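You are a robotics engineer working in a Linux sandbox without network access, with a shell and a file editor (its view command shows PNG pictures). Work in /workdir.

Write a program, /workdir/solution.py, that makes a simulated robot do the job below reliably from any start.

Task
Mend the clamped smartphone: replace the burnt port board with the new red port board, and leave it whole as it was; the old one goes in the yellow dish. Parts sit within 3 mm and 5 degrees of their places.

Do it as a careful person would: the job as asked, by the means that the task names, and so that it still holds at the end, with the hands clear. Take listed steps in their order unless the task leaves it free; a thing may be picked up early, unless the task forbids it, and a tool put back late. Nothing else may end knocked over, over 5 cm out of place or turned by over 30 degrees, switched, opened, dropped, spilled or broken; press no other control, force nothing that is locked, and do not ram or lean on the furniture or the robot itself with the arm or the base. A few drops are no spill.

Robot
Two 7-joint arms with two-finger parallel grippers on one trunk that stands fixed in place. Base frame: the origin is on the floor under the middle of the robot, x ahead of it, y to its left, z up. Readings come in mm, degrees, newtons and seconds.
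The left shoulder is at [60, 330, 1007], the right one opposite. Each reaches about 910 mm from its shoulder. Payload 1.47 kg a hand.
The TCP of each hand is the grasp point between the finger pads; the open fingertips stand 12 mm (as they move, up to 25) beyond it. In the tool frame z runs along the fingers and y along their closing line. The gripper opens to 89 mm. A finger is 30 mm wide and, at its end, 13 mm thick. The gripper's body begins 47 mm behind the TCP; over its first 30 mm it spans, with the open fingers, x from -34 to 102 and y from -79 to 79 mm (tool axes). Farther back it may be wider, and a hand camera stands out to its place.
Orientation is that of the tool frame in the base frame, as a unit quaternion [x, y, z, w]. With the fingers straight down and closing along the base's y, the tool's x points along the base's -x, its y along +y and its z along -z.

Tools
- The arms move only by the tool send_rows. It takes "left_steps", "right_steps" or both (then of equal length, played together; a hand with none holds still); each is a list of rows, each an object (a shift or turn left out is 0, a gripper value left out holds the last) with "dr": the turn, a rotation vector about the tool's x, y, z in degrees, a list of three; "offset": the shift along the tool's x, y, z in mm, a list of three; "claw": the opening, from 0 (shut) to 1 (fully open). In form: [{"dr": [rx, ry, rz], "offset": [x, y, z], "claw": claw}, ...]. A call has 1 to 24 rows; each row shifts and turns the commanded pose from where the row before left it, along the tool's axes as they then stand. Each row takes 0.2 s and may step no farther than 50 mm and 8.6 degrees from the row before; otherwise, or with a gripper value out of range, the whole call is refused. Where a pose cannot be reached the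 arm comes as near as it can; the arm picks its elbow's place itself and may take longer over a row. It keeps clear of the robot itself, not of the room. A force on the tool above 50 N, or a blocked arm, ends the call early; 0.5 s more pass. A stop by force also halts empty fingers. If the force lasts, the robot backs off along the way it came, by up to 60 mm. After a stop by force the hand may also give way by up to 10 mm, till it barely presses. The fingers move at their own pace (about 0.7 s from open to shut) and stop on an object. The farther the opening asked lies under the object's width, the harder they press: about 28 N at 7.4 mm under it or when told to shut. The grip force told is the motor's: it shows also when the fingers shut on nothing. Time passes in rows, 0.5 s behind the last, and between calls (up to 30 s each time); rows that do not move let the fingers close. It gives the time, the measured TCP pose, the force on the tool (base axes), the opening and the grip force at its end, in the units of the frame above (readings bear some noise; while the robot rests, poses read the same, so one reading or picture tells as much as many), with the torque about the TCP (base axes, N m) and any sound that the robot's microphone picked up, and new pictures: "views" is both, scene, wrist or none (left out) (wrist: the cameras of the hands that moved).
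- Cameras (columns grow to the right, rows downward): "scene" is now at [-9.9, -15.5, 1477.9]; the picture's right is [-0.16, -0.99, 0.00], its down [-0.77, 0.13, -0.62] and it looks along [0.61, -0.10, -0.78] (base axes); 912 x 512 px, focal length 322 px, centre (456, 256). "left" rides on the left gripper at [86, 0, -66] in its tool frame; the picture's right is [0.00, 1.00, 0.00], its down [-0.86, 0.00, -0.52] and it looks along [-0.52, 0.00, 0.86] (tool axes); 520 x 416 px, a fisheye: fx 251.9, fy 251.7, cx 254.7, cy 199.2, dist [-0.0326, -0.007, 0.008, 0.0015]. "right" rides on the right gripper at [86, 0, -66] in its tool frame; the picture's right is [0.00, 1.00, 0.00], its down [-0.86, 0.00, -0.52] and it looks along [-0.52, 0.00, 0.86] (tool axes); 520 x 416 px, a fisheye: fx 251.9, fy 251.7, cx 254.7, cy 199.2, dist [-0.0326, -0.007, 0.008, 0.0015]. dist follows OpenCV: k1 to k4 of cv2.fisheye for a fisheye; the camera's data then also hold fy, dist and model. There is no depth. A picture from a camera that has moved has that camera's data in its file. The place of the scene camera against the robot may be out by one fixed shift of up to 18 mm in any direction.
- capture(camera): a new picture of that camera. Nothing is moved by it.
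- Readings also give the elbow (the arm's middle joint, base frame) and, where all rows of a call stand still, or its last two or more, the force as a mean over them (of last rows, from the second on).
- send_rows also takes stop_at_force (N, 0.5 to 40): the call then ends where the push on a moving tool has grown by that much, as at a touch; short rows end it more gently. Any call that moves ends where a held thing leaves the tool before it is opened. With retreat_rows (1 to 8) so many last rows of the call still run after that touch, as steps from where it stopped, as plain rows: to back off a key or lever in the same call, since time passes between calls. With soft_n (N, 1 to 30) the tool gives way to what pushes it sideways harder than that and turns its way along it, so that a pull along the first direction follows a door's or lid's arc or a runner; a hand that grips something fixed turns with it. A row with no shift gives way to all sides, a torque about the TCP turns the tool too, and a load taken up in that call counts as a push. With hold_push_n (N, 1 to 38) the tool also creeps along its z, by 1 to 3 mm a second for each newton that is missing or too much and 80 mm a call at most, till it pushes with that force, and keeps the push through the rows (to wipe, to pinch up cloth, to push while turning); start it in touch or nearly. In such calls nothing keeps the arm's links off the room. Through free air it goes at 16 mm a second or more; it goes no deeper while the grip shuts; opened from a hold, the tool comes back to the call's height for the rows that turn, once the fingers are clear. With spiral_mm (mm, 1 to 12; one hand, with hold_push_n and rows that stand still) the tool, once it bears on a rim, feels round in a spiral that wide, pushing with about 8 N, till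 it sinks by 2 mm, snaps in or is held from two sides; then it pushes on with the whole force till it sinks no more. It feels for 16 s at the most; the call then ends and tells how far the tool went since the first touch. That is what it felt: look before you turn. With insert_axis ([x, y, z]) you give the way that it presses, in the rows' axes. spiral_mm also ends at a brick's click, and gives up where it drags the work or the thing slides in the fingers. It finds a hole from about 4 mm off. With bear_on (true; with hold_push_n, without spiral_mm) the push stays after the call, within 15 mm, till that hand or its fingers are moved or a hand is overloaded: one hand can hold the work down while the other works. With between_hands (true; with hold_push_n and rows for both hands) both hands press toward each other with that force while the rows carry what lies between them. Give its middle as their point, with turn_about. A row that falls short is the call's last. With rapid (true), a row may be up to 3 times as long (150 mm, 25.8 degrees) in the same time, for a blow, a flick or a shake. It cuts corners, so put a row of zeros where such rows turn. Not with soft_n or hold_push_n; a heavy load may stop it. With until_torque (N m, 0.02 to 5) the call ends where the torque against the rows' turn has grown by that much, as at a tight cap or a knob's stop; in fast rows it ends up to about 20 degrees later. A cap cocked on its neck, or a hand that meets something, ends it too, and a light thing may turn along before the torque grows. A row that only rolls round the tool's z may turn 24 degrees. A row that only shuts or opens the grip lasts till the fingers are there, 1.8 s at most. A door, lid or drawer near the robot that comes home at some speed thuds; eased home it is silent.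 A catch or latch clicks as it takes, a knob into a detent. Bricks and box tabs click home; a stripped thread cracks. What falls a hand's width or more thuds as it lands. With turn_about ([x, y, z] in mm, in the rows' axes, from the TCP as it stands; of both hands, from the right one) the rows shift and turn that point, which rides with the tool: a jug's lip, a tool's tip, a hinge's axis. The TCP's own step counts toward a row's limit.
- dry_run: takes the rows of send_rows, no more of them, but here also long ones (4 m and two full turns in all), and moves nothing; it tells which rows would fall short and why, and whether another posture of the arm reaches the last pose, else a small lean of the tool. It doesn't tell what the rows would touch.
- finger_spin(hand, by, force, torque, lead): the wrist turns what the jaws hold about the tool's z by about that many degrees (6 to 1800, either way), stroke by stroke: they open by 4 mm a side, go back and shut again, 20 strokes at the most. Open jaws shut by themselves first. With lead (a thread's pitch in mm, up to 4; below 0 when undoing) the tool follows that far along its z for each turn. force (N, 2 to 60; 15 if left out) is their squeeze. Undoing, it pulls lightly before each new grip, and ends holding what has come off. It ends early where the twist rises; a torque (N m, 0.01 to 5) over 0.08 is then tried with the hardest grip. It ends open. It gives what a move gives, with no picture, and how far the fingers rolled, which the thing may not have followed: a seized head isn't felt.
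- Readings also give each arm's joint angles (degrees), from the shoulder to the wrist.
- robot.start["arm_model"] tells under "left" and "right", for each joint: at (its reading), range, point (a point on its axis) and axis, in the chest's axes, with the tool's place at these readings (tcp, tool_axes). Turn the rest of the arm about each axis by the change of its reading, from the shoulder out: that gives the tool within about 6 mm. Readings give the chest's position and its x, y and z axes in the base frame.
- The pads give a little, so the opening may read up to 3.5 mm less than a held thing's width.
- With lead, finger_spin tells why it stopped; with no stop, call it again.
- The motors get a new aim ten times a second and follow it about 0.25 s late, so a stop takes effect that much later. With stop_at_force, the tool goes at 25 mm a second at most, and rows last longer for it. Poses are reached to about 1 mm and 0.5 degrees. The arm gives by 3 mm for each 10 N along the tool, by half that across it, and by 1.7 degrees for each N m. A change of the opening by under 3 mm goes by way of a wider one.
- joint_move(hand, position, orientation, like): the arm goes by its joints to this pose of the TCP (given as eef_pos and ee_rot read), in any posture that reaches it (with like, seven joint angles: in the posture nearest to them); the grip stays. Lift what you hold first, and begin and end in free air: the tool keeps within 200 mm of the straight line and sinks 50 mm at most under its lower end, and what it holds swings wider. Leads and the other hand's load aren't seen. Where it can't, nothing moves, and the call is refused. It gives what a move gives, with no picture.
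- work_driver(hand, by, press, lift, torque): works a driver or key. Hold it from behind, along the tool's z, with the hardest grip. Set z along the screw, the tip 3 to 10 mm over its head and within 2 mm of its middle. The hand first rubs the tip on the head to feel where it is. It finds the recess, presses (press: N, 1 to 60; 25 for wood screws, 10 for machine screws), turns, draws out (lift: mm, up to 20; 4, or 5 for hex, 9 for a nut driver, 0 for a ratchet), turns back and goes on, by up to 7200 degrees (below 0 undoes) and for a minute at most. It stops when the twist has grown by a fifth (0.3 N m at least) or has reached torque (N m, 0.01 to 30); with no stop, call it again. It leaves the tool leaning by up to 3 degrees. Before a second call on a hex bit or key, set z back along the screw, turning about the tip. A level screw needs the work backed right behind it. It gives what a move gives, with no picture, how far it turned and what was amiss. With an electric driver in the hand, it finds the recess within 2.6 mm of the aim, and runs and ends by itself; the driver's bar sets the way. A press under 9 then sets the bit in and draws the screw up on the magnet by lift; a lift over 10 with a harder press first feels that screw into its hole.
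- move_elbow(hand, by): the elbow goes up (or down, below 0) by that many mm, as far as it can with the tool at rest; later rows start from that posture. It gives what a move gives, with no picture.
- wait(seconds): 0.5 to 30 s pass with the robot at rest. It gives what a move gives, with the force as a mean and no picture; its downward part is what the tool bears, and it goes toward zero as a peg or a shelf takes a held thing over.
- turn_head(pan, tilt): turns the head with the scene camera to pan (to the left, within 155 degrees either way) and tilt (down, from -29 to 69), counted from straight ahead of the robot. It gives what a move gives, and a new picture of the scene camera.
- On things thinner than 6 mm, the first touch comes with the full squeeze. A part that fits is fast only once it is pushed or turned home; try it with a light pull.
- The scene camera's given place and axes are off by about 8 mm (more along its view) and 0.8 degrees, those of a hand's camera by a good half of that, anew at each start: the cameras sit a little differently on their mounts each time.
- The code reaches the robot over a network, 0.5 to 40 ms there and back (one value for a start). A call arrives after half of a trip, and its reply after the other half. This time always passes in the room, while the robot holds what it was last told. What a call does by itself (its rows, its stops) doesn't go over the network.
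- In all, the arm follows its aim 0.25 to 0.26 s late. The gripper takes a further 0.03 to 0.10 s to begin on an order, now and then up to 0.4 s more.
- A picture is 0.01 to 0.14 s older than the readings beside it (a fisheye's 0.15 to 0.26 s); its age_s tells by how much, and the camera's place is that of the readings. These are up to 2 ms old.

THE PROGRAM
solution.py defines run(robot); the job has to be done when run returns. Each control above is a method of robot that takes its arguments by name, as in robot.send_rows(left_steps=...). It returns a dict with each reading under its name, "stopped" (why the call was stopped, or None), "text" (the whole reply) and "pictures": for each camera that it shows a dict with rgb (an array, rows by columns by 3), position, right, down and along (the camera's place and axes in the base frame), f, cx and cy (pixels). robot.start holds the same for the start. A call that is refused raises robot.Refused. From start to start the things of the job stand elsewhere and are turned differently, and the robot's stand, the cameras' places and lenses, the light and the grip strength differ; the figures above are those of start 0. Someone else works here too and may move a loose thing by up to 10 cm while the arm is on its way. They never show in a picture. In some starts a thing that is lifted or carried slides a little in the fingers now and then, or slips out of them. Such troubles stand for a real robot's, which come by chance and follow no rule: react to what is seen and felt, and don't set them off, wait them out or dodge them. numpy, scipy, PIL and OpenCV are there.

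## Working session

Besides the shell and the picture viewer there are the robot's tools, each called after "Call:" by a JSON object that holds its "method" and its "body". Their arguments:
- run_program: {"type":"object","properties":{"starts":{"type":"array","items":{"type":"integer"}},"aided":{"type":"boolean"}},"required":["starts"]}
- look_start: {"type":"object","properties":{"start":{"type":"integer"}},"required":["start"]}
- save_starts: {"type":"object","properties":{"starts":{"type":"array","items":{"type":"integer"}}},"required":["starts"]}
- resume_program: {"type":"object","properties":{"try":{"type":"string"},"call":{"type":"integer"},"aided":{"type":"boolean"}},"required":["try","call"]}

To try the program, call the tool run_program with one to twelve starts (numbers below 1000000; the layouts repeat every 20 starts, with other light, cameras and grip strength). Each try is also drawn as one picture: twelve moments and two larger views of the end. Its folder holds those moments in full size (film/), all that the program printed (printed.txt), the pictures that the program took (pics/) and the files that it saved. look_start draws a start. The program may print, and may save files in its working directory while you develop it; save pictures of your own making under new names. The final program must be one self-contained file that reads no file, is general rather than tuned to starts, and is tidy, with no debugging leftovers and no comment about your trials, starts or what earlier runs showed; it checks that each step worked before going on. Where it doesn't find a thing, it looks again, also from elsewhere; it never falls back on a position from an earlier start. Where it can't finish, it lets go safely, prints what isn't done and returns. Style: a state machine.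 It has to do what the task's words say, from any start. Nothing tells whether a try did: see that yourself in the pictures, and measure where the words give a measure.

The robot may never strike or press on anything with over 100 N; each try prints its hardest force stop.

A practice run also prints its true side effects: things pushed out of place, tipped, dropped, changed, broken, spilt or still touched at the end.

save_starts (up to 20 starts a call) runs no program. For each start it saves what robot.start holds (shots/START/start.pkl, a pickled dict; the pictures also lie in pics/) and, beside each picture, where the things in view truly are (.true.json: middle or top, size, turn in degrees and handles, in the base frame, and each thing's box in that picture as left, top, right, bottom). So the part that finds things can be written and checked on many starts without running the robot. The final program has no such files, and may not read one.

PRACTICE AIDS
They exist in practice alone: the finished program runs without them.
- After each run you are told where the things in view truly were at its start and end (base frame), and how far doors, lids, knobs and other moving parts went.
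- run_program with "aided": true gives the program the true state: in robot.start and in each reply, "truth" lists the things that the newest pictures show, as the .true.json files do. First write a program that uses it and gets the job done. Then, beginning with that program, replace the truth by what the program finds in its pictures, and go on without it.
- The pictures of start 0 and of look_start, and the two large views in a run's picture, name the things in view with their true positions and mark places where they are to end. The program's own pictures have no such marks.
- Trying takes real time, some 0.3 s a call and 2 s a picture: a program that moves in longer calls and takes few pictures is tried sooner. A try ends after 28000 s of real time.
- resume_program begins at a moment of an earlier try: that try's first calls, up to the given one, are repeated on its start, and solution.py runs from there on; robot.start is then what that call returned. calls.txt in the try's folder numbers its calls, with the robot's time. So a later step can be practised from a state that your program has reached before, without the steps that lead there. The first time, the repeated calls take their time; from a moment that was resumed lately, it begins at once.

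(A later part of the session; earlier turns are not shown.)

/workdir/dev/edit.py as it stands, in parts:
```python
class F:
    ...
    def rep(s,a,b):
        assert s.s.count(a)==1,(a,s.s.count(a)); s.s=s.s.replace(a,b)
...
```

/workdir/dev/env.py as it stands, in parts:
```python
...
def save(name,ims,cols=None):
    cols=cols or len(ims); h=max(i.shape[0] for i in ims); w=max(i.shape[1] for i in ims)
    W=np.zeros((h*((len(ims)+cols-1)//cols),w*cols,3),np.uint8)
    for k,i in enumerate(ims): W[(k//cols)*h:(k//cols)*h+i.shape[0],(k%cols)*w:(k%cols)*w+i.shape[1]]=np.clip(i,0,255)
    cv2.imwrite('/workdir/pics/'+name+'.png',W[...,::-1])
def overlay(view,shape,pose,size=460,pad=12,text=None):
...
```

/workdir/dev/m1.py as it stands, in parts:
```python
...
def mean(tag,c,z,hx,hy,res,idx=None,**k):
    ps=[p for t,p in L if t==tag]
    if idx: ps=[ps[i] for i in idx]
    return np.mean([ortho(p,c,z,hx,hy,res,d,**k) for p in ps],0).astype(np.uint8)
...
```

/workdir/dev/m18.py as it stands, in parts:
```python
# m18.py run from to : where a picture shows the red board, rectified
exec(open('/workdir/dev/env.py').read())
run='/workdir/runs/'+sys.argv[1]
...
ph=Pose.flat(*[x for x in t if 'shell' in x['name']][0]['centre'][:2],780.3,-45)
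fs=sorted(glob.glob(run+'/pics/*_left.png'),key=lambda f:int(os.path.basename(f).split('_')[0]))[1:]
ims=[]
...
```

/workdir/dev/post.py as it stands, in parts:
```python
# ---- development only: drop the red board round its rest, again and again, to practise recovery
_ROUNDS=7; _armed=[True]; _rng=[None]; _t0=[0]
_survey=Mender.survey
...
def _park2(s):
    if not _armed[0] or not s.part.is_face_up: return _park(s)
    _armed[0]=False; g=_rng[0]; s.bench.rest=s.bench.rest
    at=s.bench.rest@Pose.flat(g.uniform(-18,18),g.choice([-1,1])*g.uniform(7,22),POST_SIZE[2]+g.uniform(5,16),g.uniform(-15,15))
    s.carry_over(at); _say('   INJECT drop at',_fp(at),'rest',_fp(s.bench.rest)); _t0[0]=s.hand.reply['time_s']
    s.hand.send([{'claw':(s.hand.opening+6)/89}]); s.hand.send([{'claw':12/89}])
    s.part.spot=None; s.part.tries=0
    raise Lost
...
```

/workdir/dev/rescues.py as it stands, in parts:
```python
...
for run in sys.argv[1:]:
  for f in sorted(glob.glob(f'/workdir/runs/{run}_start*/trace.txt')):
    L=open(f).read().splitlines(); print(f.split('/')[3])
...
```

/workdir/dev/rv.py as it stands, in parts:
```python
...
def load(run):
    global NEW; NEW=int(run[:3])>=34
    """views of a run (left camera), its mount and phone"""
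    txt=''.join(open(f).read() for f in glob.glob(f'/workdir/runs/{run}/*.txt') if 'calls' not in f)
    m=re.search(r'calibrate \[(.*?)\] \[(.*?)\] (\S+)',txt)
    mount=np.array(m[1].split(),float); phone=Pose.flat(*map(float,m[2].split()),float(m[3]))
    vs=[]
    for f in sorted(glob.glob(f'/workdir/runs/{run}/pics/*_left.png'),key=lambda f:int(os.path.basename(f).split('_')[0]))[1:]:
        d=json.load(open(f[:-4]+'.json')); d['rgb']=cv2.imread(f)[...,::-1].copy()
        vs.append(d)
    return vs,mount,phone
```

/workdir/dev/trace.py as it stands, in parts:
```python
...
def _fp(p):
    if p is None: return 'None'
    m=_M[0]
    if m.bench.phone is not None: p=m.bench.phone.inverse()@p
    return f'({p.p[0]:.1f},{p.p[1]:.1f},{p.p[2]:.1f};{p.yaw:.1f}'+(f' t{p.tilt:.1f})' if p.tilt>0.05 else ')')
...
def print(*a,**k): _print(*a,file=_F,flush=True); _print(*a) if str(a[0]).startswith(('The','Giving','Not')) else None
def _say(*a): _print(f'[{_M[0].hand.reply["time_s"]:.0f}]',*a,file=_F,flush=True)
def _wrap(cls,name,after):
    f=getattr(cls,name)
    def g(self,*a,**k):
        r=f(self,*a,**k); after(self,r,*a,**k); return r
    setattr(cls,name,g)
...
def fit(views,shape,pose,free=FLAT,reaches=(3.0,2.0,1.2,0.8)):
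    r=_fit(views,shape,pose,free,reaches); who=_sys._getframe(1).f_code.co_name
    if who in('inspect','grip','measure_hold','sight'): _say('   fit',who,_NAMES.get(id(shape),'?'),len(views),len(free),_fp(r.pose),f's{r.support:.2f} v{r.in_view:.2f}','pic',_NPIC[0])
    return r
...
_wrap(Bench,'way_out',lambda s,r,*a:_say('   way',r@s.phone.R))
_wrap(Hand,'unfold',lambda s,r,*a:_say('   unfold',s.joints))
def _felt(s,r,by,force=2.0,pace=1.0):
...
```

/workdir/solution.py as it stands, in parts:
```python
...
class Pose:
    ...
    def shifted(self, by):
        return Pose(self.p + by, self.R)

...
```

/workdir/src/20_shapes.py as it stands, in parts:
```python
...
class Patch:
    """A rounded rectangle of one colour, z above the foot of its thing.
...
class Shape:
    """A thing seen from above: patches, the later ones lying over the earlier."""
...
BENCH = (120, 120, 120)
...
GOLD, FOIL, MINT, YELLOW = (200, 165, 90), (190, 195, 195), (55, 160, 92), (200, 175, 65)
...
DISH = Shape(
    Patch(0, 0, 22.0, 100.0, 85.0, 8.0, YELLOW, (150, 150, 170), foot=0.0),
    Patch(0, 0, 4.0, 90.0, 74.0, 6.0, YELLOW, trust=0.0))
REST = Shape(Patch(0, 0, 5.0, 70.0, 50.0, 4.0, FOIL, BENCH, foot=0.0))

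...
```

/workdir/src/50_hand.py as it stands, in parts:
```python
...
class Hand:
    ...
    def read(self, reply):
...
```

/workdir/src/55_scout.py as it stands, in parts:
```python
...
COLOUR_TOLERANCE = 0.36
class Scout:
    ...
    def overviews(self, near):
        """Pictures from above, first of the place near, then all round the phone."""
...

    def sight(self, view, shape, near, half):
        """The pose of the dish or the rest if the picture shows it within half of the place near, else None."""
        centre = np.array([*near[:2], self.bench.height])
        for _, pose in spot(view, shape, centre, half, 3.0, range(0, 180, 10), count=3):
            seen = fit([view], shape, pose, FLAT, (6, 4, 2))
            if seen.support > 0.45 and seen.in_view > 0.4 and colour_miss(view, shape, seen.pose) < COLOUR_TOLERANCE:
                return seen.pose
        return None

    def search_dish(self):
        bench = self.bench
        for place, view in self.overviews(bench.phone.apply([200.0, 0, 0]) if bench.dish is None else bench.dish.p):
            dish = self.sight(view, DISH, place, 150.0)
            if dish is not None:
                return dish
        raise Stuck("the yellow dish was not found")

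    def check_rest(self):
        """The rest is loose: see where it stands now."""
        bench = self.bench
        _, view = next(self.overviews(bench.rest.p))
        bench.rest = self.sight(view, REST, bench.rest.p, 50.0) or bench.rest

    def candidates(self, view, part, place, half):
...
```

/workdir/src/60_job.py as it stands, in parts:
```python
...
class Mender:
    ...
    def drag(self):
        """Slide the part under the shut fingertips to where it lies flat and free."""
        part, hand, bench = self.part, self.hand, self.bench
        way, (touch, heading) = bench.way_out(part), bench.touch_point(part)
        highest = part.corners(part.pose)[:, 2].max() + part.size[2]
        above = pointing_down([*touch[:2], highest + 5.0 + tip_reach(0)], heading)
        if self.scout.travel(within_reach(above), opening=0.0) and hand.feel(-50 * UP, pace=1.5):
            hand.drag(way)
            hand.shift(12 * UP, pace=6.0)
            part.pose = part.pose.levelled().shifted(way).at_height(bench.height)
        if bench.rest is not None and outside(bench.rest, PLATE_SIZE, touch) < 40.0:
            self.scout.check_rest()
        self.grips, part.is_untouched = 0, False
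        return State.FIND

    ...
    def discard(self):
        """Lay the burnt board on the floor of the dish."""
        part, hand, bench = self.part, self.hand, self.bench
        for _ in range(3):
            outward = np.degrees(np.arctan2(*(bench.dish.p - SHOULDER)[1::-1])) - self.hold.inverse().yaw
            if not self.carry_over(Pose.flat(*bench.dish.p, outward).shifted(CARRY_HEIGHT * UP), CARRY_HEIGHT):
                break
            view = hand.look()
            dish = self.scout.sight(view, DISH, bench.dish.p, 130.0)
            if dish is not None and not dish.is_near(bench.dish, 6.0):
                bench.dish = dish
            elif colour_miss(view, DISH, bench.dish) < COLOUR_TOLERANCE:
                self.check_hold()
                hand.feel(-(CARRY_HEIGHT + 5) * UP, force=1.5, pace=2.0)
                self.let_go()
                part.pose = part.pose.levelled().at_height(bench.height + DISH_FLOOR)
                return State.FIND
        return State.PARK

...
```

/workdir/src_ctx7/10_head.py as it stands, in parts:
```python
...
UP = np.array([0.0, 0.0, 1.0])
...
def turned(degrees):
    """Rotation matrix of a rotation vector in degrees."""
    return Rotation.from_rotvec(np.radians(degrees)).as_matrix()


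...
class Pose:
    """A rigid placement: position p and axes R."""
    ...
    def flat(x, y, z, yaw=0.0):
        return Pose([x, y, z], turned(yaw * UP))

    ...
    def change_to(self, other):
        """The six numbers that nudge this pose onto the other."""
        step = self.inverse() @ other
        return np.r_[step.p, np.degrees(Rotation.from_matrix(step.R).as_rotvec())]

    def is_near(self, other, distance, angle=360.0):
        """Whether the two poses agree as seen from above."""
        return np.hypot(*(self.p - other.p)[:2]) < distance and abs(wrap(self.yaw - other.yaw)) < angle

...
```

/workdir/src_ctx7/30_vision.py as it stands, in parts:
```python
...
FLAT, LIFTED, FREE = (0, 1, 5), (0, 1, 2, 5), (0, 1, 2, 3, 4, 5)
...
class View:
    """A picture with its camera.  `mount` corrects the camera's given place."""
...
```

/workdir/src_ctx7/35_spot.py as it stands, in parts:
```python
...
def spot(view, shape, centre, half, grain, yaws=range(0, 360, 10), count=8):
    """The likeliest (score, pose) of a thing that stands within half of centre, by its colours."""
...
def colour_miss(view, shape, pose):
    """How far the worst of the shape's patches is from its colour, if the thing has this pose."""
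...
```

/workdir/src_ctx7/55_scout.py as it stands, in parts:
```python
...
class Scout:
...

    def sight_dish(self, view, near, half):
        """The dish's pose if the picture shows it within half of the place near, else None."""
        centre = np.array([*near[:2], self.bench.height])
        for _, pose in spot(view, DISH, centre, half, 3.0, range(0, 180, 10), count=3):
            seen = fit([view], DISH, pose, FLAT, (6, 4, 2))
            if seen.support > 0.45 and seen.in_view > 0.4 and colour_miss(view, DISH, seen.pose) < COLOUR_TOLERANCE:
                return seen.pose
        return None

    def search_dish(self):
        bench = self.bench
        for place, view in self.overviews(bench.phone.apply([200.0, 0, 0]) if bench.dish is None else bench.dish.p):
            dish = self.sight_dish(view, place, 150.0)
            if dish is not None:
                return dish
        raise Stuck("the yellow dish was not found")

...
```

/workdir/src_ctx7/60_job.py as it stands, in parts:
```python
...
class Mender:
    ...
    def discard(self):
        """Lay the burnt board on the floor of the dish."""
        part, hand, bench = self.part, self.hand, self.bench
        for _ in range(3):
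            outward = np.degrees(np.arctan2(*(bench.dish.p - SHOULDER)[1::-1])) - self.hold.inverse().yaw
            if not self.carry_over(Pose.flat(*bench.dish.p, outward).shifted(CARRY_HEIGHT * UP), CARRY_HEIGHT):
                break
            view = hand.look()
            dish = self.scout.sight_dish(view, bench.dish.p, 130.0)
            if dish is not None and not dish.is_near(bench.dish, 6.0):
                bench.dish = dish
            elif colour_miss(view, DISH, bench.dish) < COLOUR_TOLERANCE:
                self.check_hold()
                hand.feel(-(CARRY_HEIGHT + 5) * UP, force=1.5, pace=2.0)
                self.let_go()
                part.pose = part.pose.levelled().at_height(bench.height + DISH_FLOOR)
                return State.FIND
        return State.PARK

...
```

```bash
cd /workdir && cat > dev/m20.py <<'EOF'
exec(open('/workdir/dev/env.py').read())
import re
ims=[]
for k in (1,2,3,4,5,11):
    run=f'/workdir/runs/046_start{k}'; T=open(run+'/trace.txt').read()
    m=re.search(r'calibrate \[(.*?)\] \[(.*?)\] (\S+)',T); mount=np.array(m[1].split(),float); ph=Pose.flat(*map(float,m[2].split()),float(m[3]))
    r=re.search(r'rest \((.*?),(.*?),(.*?);(.*?)\)',T); rest=ph@Pose.flat(*map(float,r.groups()))
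    n=int(re.search(r'candidates \[\'.*pic (\d+)',T)[1])
    fs=sorted(glob.glob(run+'/pics/*_left.png'),key=lambda f:int(os.path.basename(f).split('_')[0]))
    for f in fs[n:n+2]:
        d=json.load(open(f[:-4]+'.json')); d['rgb']=cv2.imread(f)[...,::-1].copy(); v=View(d,89,mount)
        c=spot(v,REST,rest.p+[20,-15,0],50.,3.,range(0,180,10),count=3)
        out=[fit([v],REST,p,FLAT,(6,4,2)) for s,p in c]
        print(k,[f'{s:.2f} {o.support:.2f} {o.in_view:.2f} {colour_miss(v,REST,o.pose):.2f} {rest.change_to(o.pose)[[0,1,5]].round(1)}' for (s,p),o in zip(c,out)])
        ims.append(overlay(v,REST,out[0].pose,330))
save('m20',ims,4)
EOF
python3 dev/m20.py
```

```text
1 ['0.34 0.55 1.00 0.02 [   0.1    0.  -179.8]', '0.34 0.16 1.00 0.01 [  67.5   48.9 -162.9]', '0.29 0.27 1.00 0.01 [  48.2  -45.9 -161.3]']
1 ['0.26 0.23 1.00 0.02 [  0.8  34.  179.8]', '0.25 0.18 1.00 0.01 [   0.5  -34.7 -179.9]', '0.24 0.11 1.00 0.02 [-20.5  53.1 177.4]']
2 ['0.42 0.31 1.00 0.01 [  23.6   54.3 -178. ]', '0.41 0.32 1.00 0.01 [  51.7  -48.  -178.6]', '0.39 0.13 1.00 0.01 [  35.6  -50.9 -171.9]']
2 ['0.48 0.17 0.74 0.01 [  19.6  -50.9 -173.5]', '0.24 0.26 1.00 0.03 [  -0.2   -0.4 -179.6]', '0.24 0.13 1.00 0.01 [  -1.9   36.1 -174.8]']
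3 ['0.36 0.23 1.00 0.02 [-10.1 -76.8  62.2]', '0.34 0.73 1.00 0.03 [  -0.1    0.2 -179.7]', '0.33 0.00 0.00 0.01 [ 59.6  29.1 113.1]']
3 ['0.50 0.00 0.00 0.01 [ -7.1 -77.   61.7]', '0.33 0.24 1.00 0.02 [  -0.3   34.1 -180. ]', '0.27 0.00 0.00 0.01 [  -7.4  -52.5 -180. ]']
4 ['0.48 0.32 1.00 0.01 [ 32.1 -56.3 171. ]', '0.38 0.18 1.00 0.01 [ 35.2  51.4 177.7]', '0.35 0.58 1.00 0.03 [  -0.3   -0.6 -179.8]']
4 ['0.56 0.37 0.79 0.01 [  5.9 -51.9 171.2]', '0.26 0.11 1.00 0.03 [  -0.1   -0.2 -179.9]', '0.25 0.13 1.00 0.01 [  2.2  37.1 172.9]']
5 ['0.38 0.85 1.00 0.03 [  -0.2   -0.1 -179.5]', '0.32 0.18 1.00 0.01 [ 35.2 -56.8 164.1]', '0.29 0.18 1.00 0.01 [  -6.2  -55.3 -179.3]']
5 ['0.34 0.00 0.00 0.01 [  5.  -64.8  87. ]', '0.31 0.09 0.74 0.01 [   3.2  -53.8 -176.8]', '0.29 0.19 0.95 0.03 [  26.    53.1 -179.6]']
11 ['0.37 0.84 1.00 0.03 [  -0.     0.  -179.6]', '0.33 0.11 1.00 0.01 [ 53.8 -44.6  57.2]', '0.32 0.00 0.00 0.01 [ 71.2   0.7 107.7]']
11 ['0.35 0.24 0.82 0.01 [   0.3  -33.8 -179.8]', '0.28 0.21 1.00 0.02 [  14.9   34.9 -179.6]', '0.28 0.10 1.00 0.02 [-18.8 -34.  168.7]']
```

View /workdir/pics/m20.png

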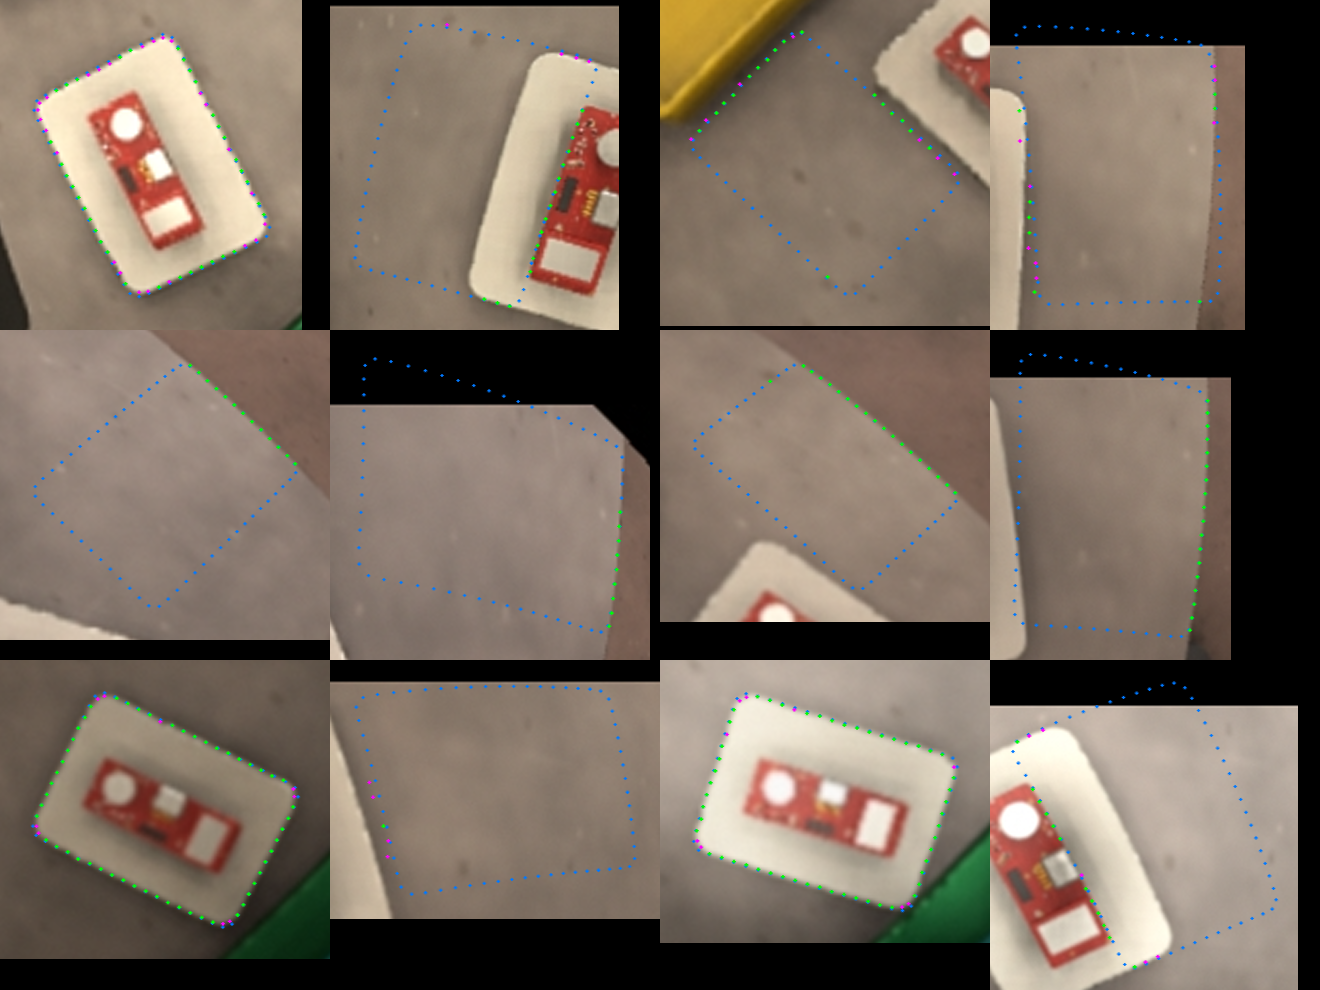

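```bash
cd /workdir && cat > dev/m20.py <<'EOF'
exec(open('/workdir/dev/env.py').read())
import re
D=[]
for k in (1,2,3,4,5,11):
    run=f'/workdir/runs/046_start{k}'; T=open(run+'/trace.txt').read()
    m=re.search(r'calibrate \[(.*?)\] \[(.*?)\] (\S+)',T); mount=np.array(m[1].split(),float); ph=Pose.flat(*map(float,m[2].split()),float(m[3]))
    r=re.search(r'rest \((.*?),(.*?),(.*?);(.*?)\)',T); rest=ph@Pose.flat(*map(float,r.groups()))
    n=int(re.search(r'candidates \[\'.*pic (\d+)',T)[1])
    fs=sorted(glob.glob(run+'/pics/*_left.png'),key=lambda f:int(os.path.basename(f).split('_')[0]))
    for f in fs[n:n+3]:
        d=json.load(open(f[:-4]+'.json')); d['rgb']=cv2.imread(f)[...,::-1].copy(); D.append((View(d,89,mount),rest))
for w,l,r,z,ft in [(70,50,4,5,0),(70,50,6,5,0),(69,49,6,5,0),(69.5,49.5,6,5,0),(69,49,6,5,1),(69,49,6,4,1),(70,50,6,4,1),(68,48,6,5,0),(70,50,6,4.5,2),(69.4,49.4,6,4.5,1)]:
    S=Shape(Patch(0,0,z,w,l,r,FOIL,BENCH,foot=ft))
    s=np.array([fit([v],S,p,FLAT,(4,2,1)).support for v,p in D]).reshape(-1,3); print(w,l,r,z,ft,s.mean(0),s.min(0))
S=Shape(Patch(0,0,4.5,69.4,49.4,6,FOIL,BENCH,foot=1)); g=np.random.default_rng(0)
for err in (4,8,12):
  ok=[]
  for v,p in D[::3]:
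    for i in range(8):
        q=p@Pose.flat(*(turned(g.uniform(0,360)*UP)[:2,0]*err),0,g.uniform(-12,12)); o=fit([v],S,q,FLAT,(12,8,5,3,2)); ok.append((o.pose.is_near(p,2,2),o.support))
  ok=np.array(ok); print(err,ok[:,0].mean(),ok[ok[:,0]>0,1].min(),ok[ok[:,0]==0,1].max(initial=0))
EOF
python3 dev/m20.py
```

```text
70 50 4 5 0 [0.68 0.34 0.6 ] [0.47 0.16 0.53]
70 50 6 5 0 [0.81 0.41 0.62] [0.66 0.17 0.47]
69 49 6 5 0 [0.98 0.97 0.69] [0.93 0.87 0.61]
69.5 49.5 6 5 0 [0.97 0.9  0.7 ] [0.94 0.82 0.65]
69 49 6 5 1 [0.98 0.97 0.78] [0.93 0.87 0.72]
69 49 6 4 1 [0.93 0.73 0.73] [0.74 0.39 0.61]
70 50 6 4 1 [0.96 0.88 0.79] [0.88 0.83 0.71]
68 48 6 5 0 [0.51 0.23 0.65] [0.15 0.09 0.59]
70 50 6 4.5 2 [0.92 0.6  0.74] [0.83 0.45 0.69]
69.4 49.4 6 4.5 1 [1.   0.99 0.85] [1.   0.96 0.72]
4 1.0 1.0 0.0
8 1.0 1.0 0.0
12 0.9791666666666666 1.0 0.12962962962962962
```

```bash
cd /workdir && cat > /tmp/e2.py <<'EOF'
exec(open('dev/edit.py').read())
with F('src/20_shapes.py') as rep:
    rep('REST = Shape(Patch(0, 0, 5.0, 70.0, 50.0, 4.0, FOIL, BENCH, foot=0.0))','REST = Shape(Patch(0, 0, 4.5, 69.4, 49.4, 6.0, FOIL, BENCH, foot=1.0))')
with F('src/55_scout.py') as rep:
    rep('''    def sight(self, view, shape, near, half):
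        """The pose of the dish or the rest if the picture shows it within half of the place near, else None."""
        centre = np.array([*near[:2], self.bench.height])
        for _, pose in spot(view, shape, centre, half, 3.0, range(0, 180, 10), count=3):
            seen = fit([view], shape, pose, FLAT, (6, 4, 2))
            if seen.support > 0.45 and seen.in_view > 0.4 and colour_miss(view, shape, seen.pose) < COLOUR_TOLERANCE:
''','''    def sight_dish(self, view, near, half):
        """The dish's pose if the picture shows it within half of the place near, else None."""
        centre = np.array([*near[:2], self.bench.height])
        for _, pose in spot(view, DISH, centre, half, 3.0, range(0, 180, 10), count=3):
            seen = fit([view], DISH, pose, FLAT, (6, 4, 2))
            if seen.support > 0.45 and seen.in_view > 0.4 and colour_miss(view, DISH, seen.pose) < COLOUR_TOLERANCE:
''')
    rep('''self.sight(view, DISH, place, 150.0)''','''self.sight_dish(view, place, 150.0)''')
    rep('''    def check_rest(self):
        """The rest is loose: see where it stands now."""
        bench = self.bench
        _, view = next(self.overviews(bench.rest.p))
        bench.rest = self.sight(view, REST, bench.rest.p, 50.0) or bench.rest
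''','''    def check_rest(self, way):
        """The rest is loose: see how far it has come along with something that was slid that way."""
        bench = self.bench
        _, view = next(self.overviews(bench.rest.p))
        guesses = [bench.rest.shifted(share * way) for share in np.linspace(0.0, 1.0, 8)]
        seen = max((fit([view], REST, guess, FLAT, (12, 8, 5, 3, 2)) for guess in guesses), key=lambda seen: seen.support)
        if seen.support > 0.6:
            bench.rest = seen.pose
''')
with F('src/60_job.py') as rep:
    rep('self.scout.sight(view, DISH, bench.dish.p, 130.0)','self.scout.sight_dish(view, bench.dish.p, 130.0)')
    rep('self.scout.check_rest()','self.scout.check_rest(way)')
with F('dev/trace.py') as rep:
    rep("'sight'","'sight_dish'")
    rep("_wrap(Hand,'unfold'","_wrap(Scout,'check_rest',lambda s,r,*a:_say('   REST now',_fp(s.bench.rest)))\n_wrap(Hand,'unfold'")
with F('dev/post.py') as rep:
    rep("; s.bench.rest=s.bench.rest","")
    rep("_ROUNDS=7","_ROUNDS=8")
    rep("g.choice([-1,1])*g.uniform(7,22)","g.choice([-1,1])*g.uniform(12,23)")
EOF
python3 /tmp/e2.py && dev/mk.sh dev/trace.py dev/post.py && python3 -c "import ast;ast.parse(open('solution.py').read())"
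```

```text
(no output)
```

Call:
{"method": "run_program", "body": {"starts": [11,1,2,3,4,5], "aided": true}}

```text
start 11: the program ran to its end; ended at 1159 s after 691 calls; force stops 0; side effects: none; picture: runs/047_start11/film.png
truly, at the start (base frame, mm): red port board middle [637.0, 58.0, 794.0], turned -17.0 degrees; back shell middle [566.0, 113.0, 807.0], turned -45.0 degrees; yellow dish top [721.0, -63.0, 784.0], turned -45.0 degrees; felt cleaning pad middle [657.0, 290.0, 788.0]; board rest middle [637.0, 58.0, 786.0], turned -17.0 degrees; white parts tray middle [764.0, 198.0, 790.0], turned -45.0 degrees
truly, at the end (base frame, mm): red port board middle [437.0, 138.0, 782.0], turned -45.0 degrees; back shell middle [566.0, 113.0, 807.0], turned -45.0 degrees; yellow dish top [721.0, -63.0, 784.0], turned -45.0 degrees; board rest middle [663.0, 63.0, 786.0], turned -25.0 degrees; felt cleaning pad middle [657.0, 290.0, 788.0]; white parts tray middle [764.0, 198.0, 790.0], turned -45.0 degrees; yellow dish middle [721.0, -63.0, 791.0], turned -45.0 degrees; tweezer leg middle [826.0, 142.0, 784.0], turned to -0.0 degrees (shut 0.0, open 4.0); charging board middle [916.0, 12.0, 788.0], turned -37.0 degrees; red scrap tray middle [870.0, 333.0, 800.0], turned -45.0 degrees; fitted battery middle [948.0, 55.0, 788.0], turned -37.0 degrees; open phone middle [955.0, 64.0, 787.0], turned -37.0 degrees
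truly, parts that move: tweezer leg turns from 0 (shut) to 4 (open) degrees: -0 at the start, -0 to -0 on the way, -0 at the end
The red port board left the fingers.
The red port board left the fingers.
The red port board left the fingers.
The red port board left the fingers.
The red port board left the fingers.
The red port board left the fingers.
The red port board left the fingers.
The red port board left the fingers.
The red port board left the fingers.
The red port board left the fingers.
The red port board left the fingers.
The red port board left the fingers.
The phone is mended and the burnt board lies in the dish.

start 1: the program ran to its end; ended at 1778 s after 1095 calls; force stops 0; side effects: none; picture: runs/047_start1/film.png
truly, at the start (base frame, mm): red port board middle [711.0, 97.0, 794.0], turned -64.0 degrees; back shell middle [601.0, 149.0, 807.0], turned -45.0 degrees; yellow dish top [757.0, -28.0, 784.0], turned -45.0 degrees
truly, at the end (base frame, mm): red port board middle [784.0, 103.0, 782.0], turned -99.0 degrees; back shell middle [601.0, 149.0, 807.0], turned -45.0 degrees; yellow dish top [757.0, -28.0, 784.0], turned -45.0 degrees; board rest middle [717.0, 128.0, 786.0], turned -65.0 degrees; felt cleaning pad middle [693.0, 326.0, 788.0]; white parts tray middle [799.0, 233.0, 790.0], turned -45.0 degrees; yellow dish middle [757.0, -28.0, 791.0], turned -45.0 degrees; steel tweezers middle [874.0, 187.0, 784.0], turned 50.0 degrees; tweezer leg middle [862.0, 177.0, 784.0], turned to -0.0 degrees (shut 0.0, open 4.0); precision screwdriver middle [937.0, 153.0, 788.0], turned 39.0 degrees; charging board middle [951.0, 48.0, 788.0], turned -37.0 degrees; red scrap tray middle [905.0, 368.0, 800.0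], turned -45.0 degrees; fitted battery middle [983.0, 90.0, 788.0], turned -37.0 degrees
truly, parts that move: tweezer leg turns from 0 (shut) to 4 (open) degrees: -0 at the start, -0 to -0 on the way, -0 at the end; left brown drawer slides from 0 (shut) to 340 (open) mm: 0 at the start, 0 to 0 on the way, 0 at the end
The red port board left the fingers.
The red port board left the fingers.
The red port board left the fingers.
The red port board left the fingers.
The red port board left the fingers.
The red port board left the fingers.
The red port board left the fingers.
The red port board left the fingers.
The red port board left the fingers.
The red port board left the fingers.
The red port board left the fingers.
The red port board left the fingers.
Giving up: too many tries with the red port board
Not done: park the red port board.
Not done: park the red port board.

start 2: the program ran to its end; ended at 663 s after 422 calls; force stops 0; side effects: none; picture: runs/047_start2/film.png
truly, at the start (base frame, mm): red port board middle [578.0, -45.0, 794.0], turned -45.0 degrees; back shell middle [530.0, 78.0, 807.0], turned -45.0 degrees; yellow dish top [686.0, -99.0, 784.0], turned -45.0 degrees; felt cleaning pad middle [622.0, 255.0, 788.0]; board rest middle [578.0, -45.0, 786.0], turned -45.0 degrees; yellow dish middle [686.0, -99.0, 791.0], turned -45.0 degrees; white parts tray middle [728.0, 163.0, 790.0], turned -45.0 degrees
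truly, at the end (base frame, mm): red port board middle [400.0, 103.0, 782.0], turned -44.0 degrees; back shell middle [530.0, 78.0, 807.0], turned -45.0 degrees; yellow dish top [686.0, -99.0, 784.0], turned -45.0 degrees; board rest middle [582.0, -46.0, 786.0], turned -45.0 degrees; felt cleaning pad middle [622.0, 255.0, 788.0]; white parts tray middle [728.0, 163.0, 790.0], turned -45.0 degrees; yellow dish middle [686.0, -99.0, 791.0], turned -45.0 degrees; tweezer leg middle [791.0, 106.0, 784.0], turned to -0.0 degrees (shut 0.0, open 4.0); charging board middle [880.0, -23.0, 788.0], turned -37.0 degrees; fitted battery middle [912.0, 19.0, 788.0], turned -37.0 degrees; red scrap tray middle [834.0, 297.0, 800.0], turned -45.0 degrees; open phone middle [919.0, 29.0, 787.0], turned -37.0 degrees
truly, parts that move: tweezer leg turns from 0 (shut) to 4 (open) degrees: -0 at the start, -0 to -0 on the way, -0 at the end; left brown drawer slides from 0 (shut) to 340 (open) mm: 0 at the start, 0 to 0 on the way, 0 at the end
The red port board left the fingers.
The red port board left the fingers.
The red port board left the fingers.
The red port board left the fingers.
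The red port board left the fingers.
The red port board left the fingers.
The red port board left the fingers.
The red port board left the fingers.
The red port board left the fingers.
The red port board left the fingers.
The red port board left the fingers.
The phone is mended and the burnt board lies in the dish.

start 3: the program ran to its end; ended at 722 s after 440 calls; force stops 0; side effects: none; picture: runs/047_start3/film.png
truly, at the start (base frame, mm): red port board middle [596.0, 56.0, 794.0], turned -17.0 degrees; back shell middle [530.0, 148.0, 807.0], turned -45.0 degrees; yellow dish top [686.0, -28.0, 784.0], turned -45.0 degrees; felt cleaning pad middle [622.0, 325.0, 788.0]; board rest middle [596.0, 56.0, 786.0], turned -17.0 degrees; white parts tray middle [728.0, 233.0, 790.0], turned -45.0 degrees; yellow dish middle [686.0, -28.0, 791.0], turned -45.0 degrees
truly, at the end (base frame, mm): red port board middle [402.0, 174.0, 782.0], turned -45.0 degrees; back shell middle [530.0, 148.0, 807.0], turned -45.0 degrees; yellow dish top [686.0, -28.0, 784.0], turned -45.0 degrees; board rest middle [597.0, 58.0, 786.0], turned -20.0 degrees; white parts tray middle [728.0, 233.0, 790.0], turned -45.0 degrees; yellow dish middle [686.0, -28.0, 791.0], turned -45.0 degrees; felt cleaning pad middle [622.0, 325.0, 788.0]; steel tweezers middle [804.0, 186.0, 784.0], turned 50.0 degrees; tweezer leg middle [791.0, 177.0, 784.0], turned to -0.0 degrees (shut 0.0, open 4.0); precision screwdriver middle [867.0, 153.0, 788.0], turned 39.0 degrees; charging board middle [880.0, 47.0, 788.0], turned -37.0 degrees; fitted battery middle [912.0, 90.0, 788.0], turned -37.0 degrees; red scrap tray middle [834.0, 368.0, 800.0], turned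 -45.0 degrees; open phone middle [919.0, 99.0, 787.0], turned -37.0 degrees; rubber work mat middle [958.0, 67.0, 781.0], turned -45.0 degrees
truly, parts that move: tweezer leg turns from 0 (shut) to 4 (open) degrees: -0 at the start, -0 to -0 on the way, -0 at the end; left brown drawer slides from 0 (shut) to 340 (open) mm: 0 at the start, 0 to 0 on the way, 0 at the end
The red port board left the fingers.
The red port board left the fingers.
The red port board left the fingers.
The red port board left the fingers.
The red port board left the fingers.
The red port board left the fingers.
The red port board left the fingers.
The red port board left the fingers.
The red port board left the fingers.
The red port board left the fingers.
The red port board left the fingers.
The phone is mended and the burnt board lies in the dish.

start 4: the program ran to its end; ended at 932 s after 548 calls; force stops 0; side effects: none; picture: runs/047_start4/film.png
truly, at the start (base frame, mm): red port board middle [648.0, 29.0, 794.0], turned -36.0 degrees; back shell middle [601.0, 149.0, 807.0], turned -45.0 degrees; yellow dish top [757.0, -28.0, 784.0], turned -45.0 degrees; board rest middle [648.0, 29.0, 786.0], turned -36.0 degrees
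truly, at the end (base frame, mm): red port board middle [471.0, 173.0, 782.0], turned -45.0 degrees; back shell middle [601.0, 149.0, 807.0], turned -45.0 degrees; yellow dish top [757.0, -28.0, 784.0], turned -45.0 degrees; board rest middle [648.0, 31.0, 786.0], turned -36.0 degrees; felt cleaning pad middle [693.0, 326.0, 788.0]; white parts tray middle [799.0, 234.0, 790.0], turned -45.0 degrees; yellow dish middle [757.0, -28.0, 791.0], turned -45.0 degrees; steel tweezers middle [874.0, 187.0, 784.0], turned 50.0 degrees; tweezer leg middle [862.0, 177.0, 784.0], turned to -0.0 degrees (shut 0.0, open 4.0); precision screwdriver middle [937.0, 153.0, 788.0], turned 39.0 degrees; charging board middle [951.0, 48.0, 788.0], turned -37.0 degrees; red scrap tray middle [905.0, 368.0, 800.0], turned -45.0 degrees; fitted battery middle [983.0, 90.0, 788.0], turned -37.0 degrees
truly, parts that move: tweezer leg turns from 0 (shut) to 4 (open) degrees: -0 at the start, -0 to -0 on the way, -0 at the end; left brown drawer slides from 0 (shut) to 340 (open) mm: 0 at the start, 0 to 0 on the way, 0 at the end
The red port board left the fingers.
The red port board left the fingers.
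The red port board left the fingers.
The red port board left the fingers.
The red port board left the fingers.
The red port board left the fingers.
The red port board left the fingers.
The red port board left the fingers.
The red port board left the fingers.
The red port board left the fingers.
The red port board left the fingers.
The red port board left the fingers.
The red port board left the fingers.
The red port board left the fingers.
The red port board left the fingers.
The phone is mended and the burnt board lies in the dish.

start 5: the program ran to its end; ended at 727 s after 464 calls; force stops 0; side effects: none; picture: runs/047_start5/film.png
truly, at the start (base frame, mm): red port board middle [580.0, -6.0, 794.0], turned -27.0 degrees; back shell middle [495.0, 43.0, 807.0], turned -45.0 degrees; yellow dish top [651.0, -134.0, 784.0], turned -45.0 degrees; felt cleaning pad middle [587.0, 220.0, 788.0]; board rest middle [580.0, -6.0, 786.0], turned -27.0 degrees; yellow dish middle [651.0, -134.0, 791.0], turned -45.0 degrees; white parts tray middle [693.0, 128.0, 790.0], turned -45.0 degrees
truly, at the end (base frame, mm): red port board middle [366.0, 67.0, 782.0], turned -47.0 degrees; back shell middle [495.0, 43.0, 807.0], turned -45.0 degrees; yellow dish top [651.0, -134.0, 784.0], turned -45.0 degrees; board rest middle [584.0, -5.0, 786.0], turned -28.0 degrees; white parts tray middle [693.0, 128.0, 790.0], turned -45.0 degrees; yellow dish middle [651.0, -134.0, 791.0], turned -45.0 degrees; felt cleaning pad middle [587.0, 220.0, 788.0]; tweezer leg middle [756.0, 71.0, 784.0], turned to -0.0 degrees (shut 0.0, open 4.0); red scrap tray middle [799.0, 262.0, 800.0], turned -45.0 degrees; open phone middle [884.0, -7.0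, 787.0], turned -37.0 degrees
truly, parts that move: tweezer leg turns from 0 (shut) to 4 (open) degrees: -0 at the start, -0 to -0 on the way, -0 at the end
The red port board left the fingers.
The red port board left the fingers.
The red port board left the fingers.
The red port board left the fingers.
The red port board left the fingers.
The red port board left the fingers.
The red port board left the fingers.
The red port board left the fingers.
The red port board left the fingers.
The red port board left the fingers.
The phone is mended and the burnt board lies in the dish.
```

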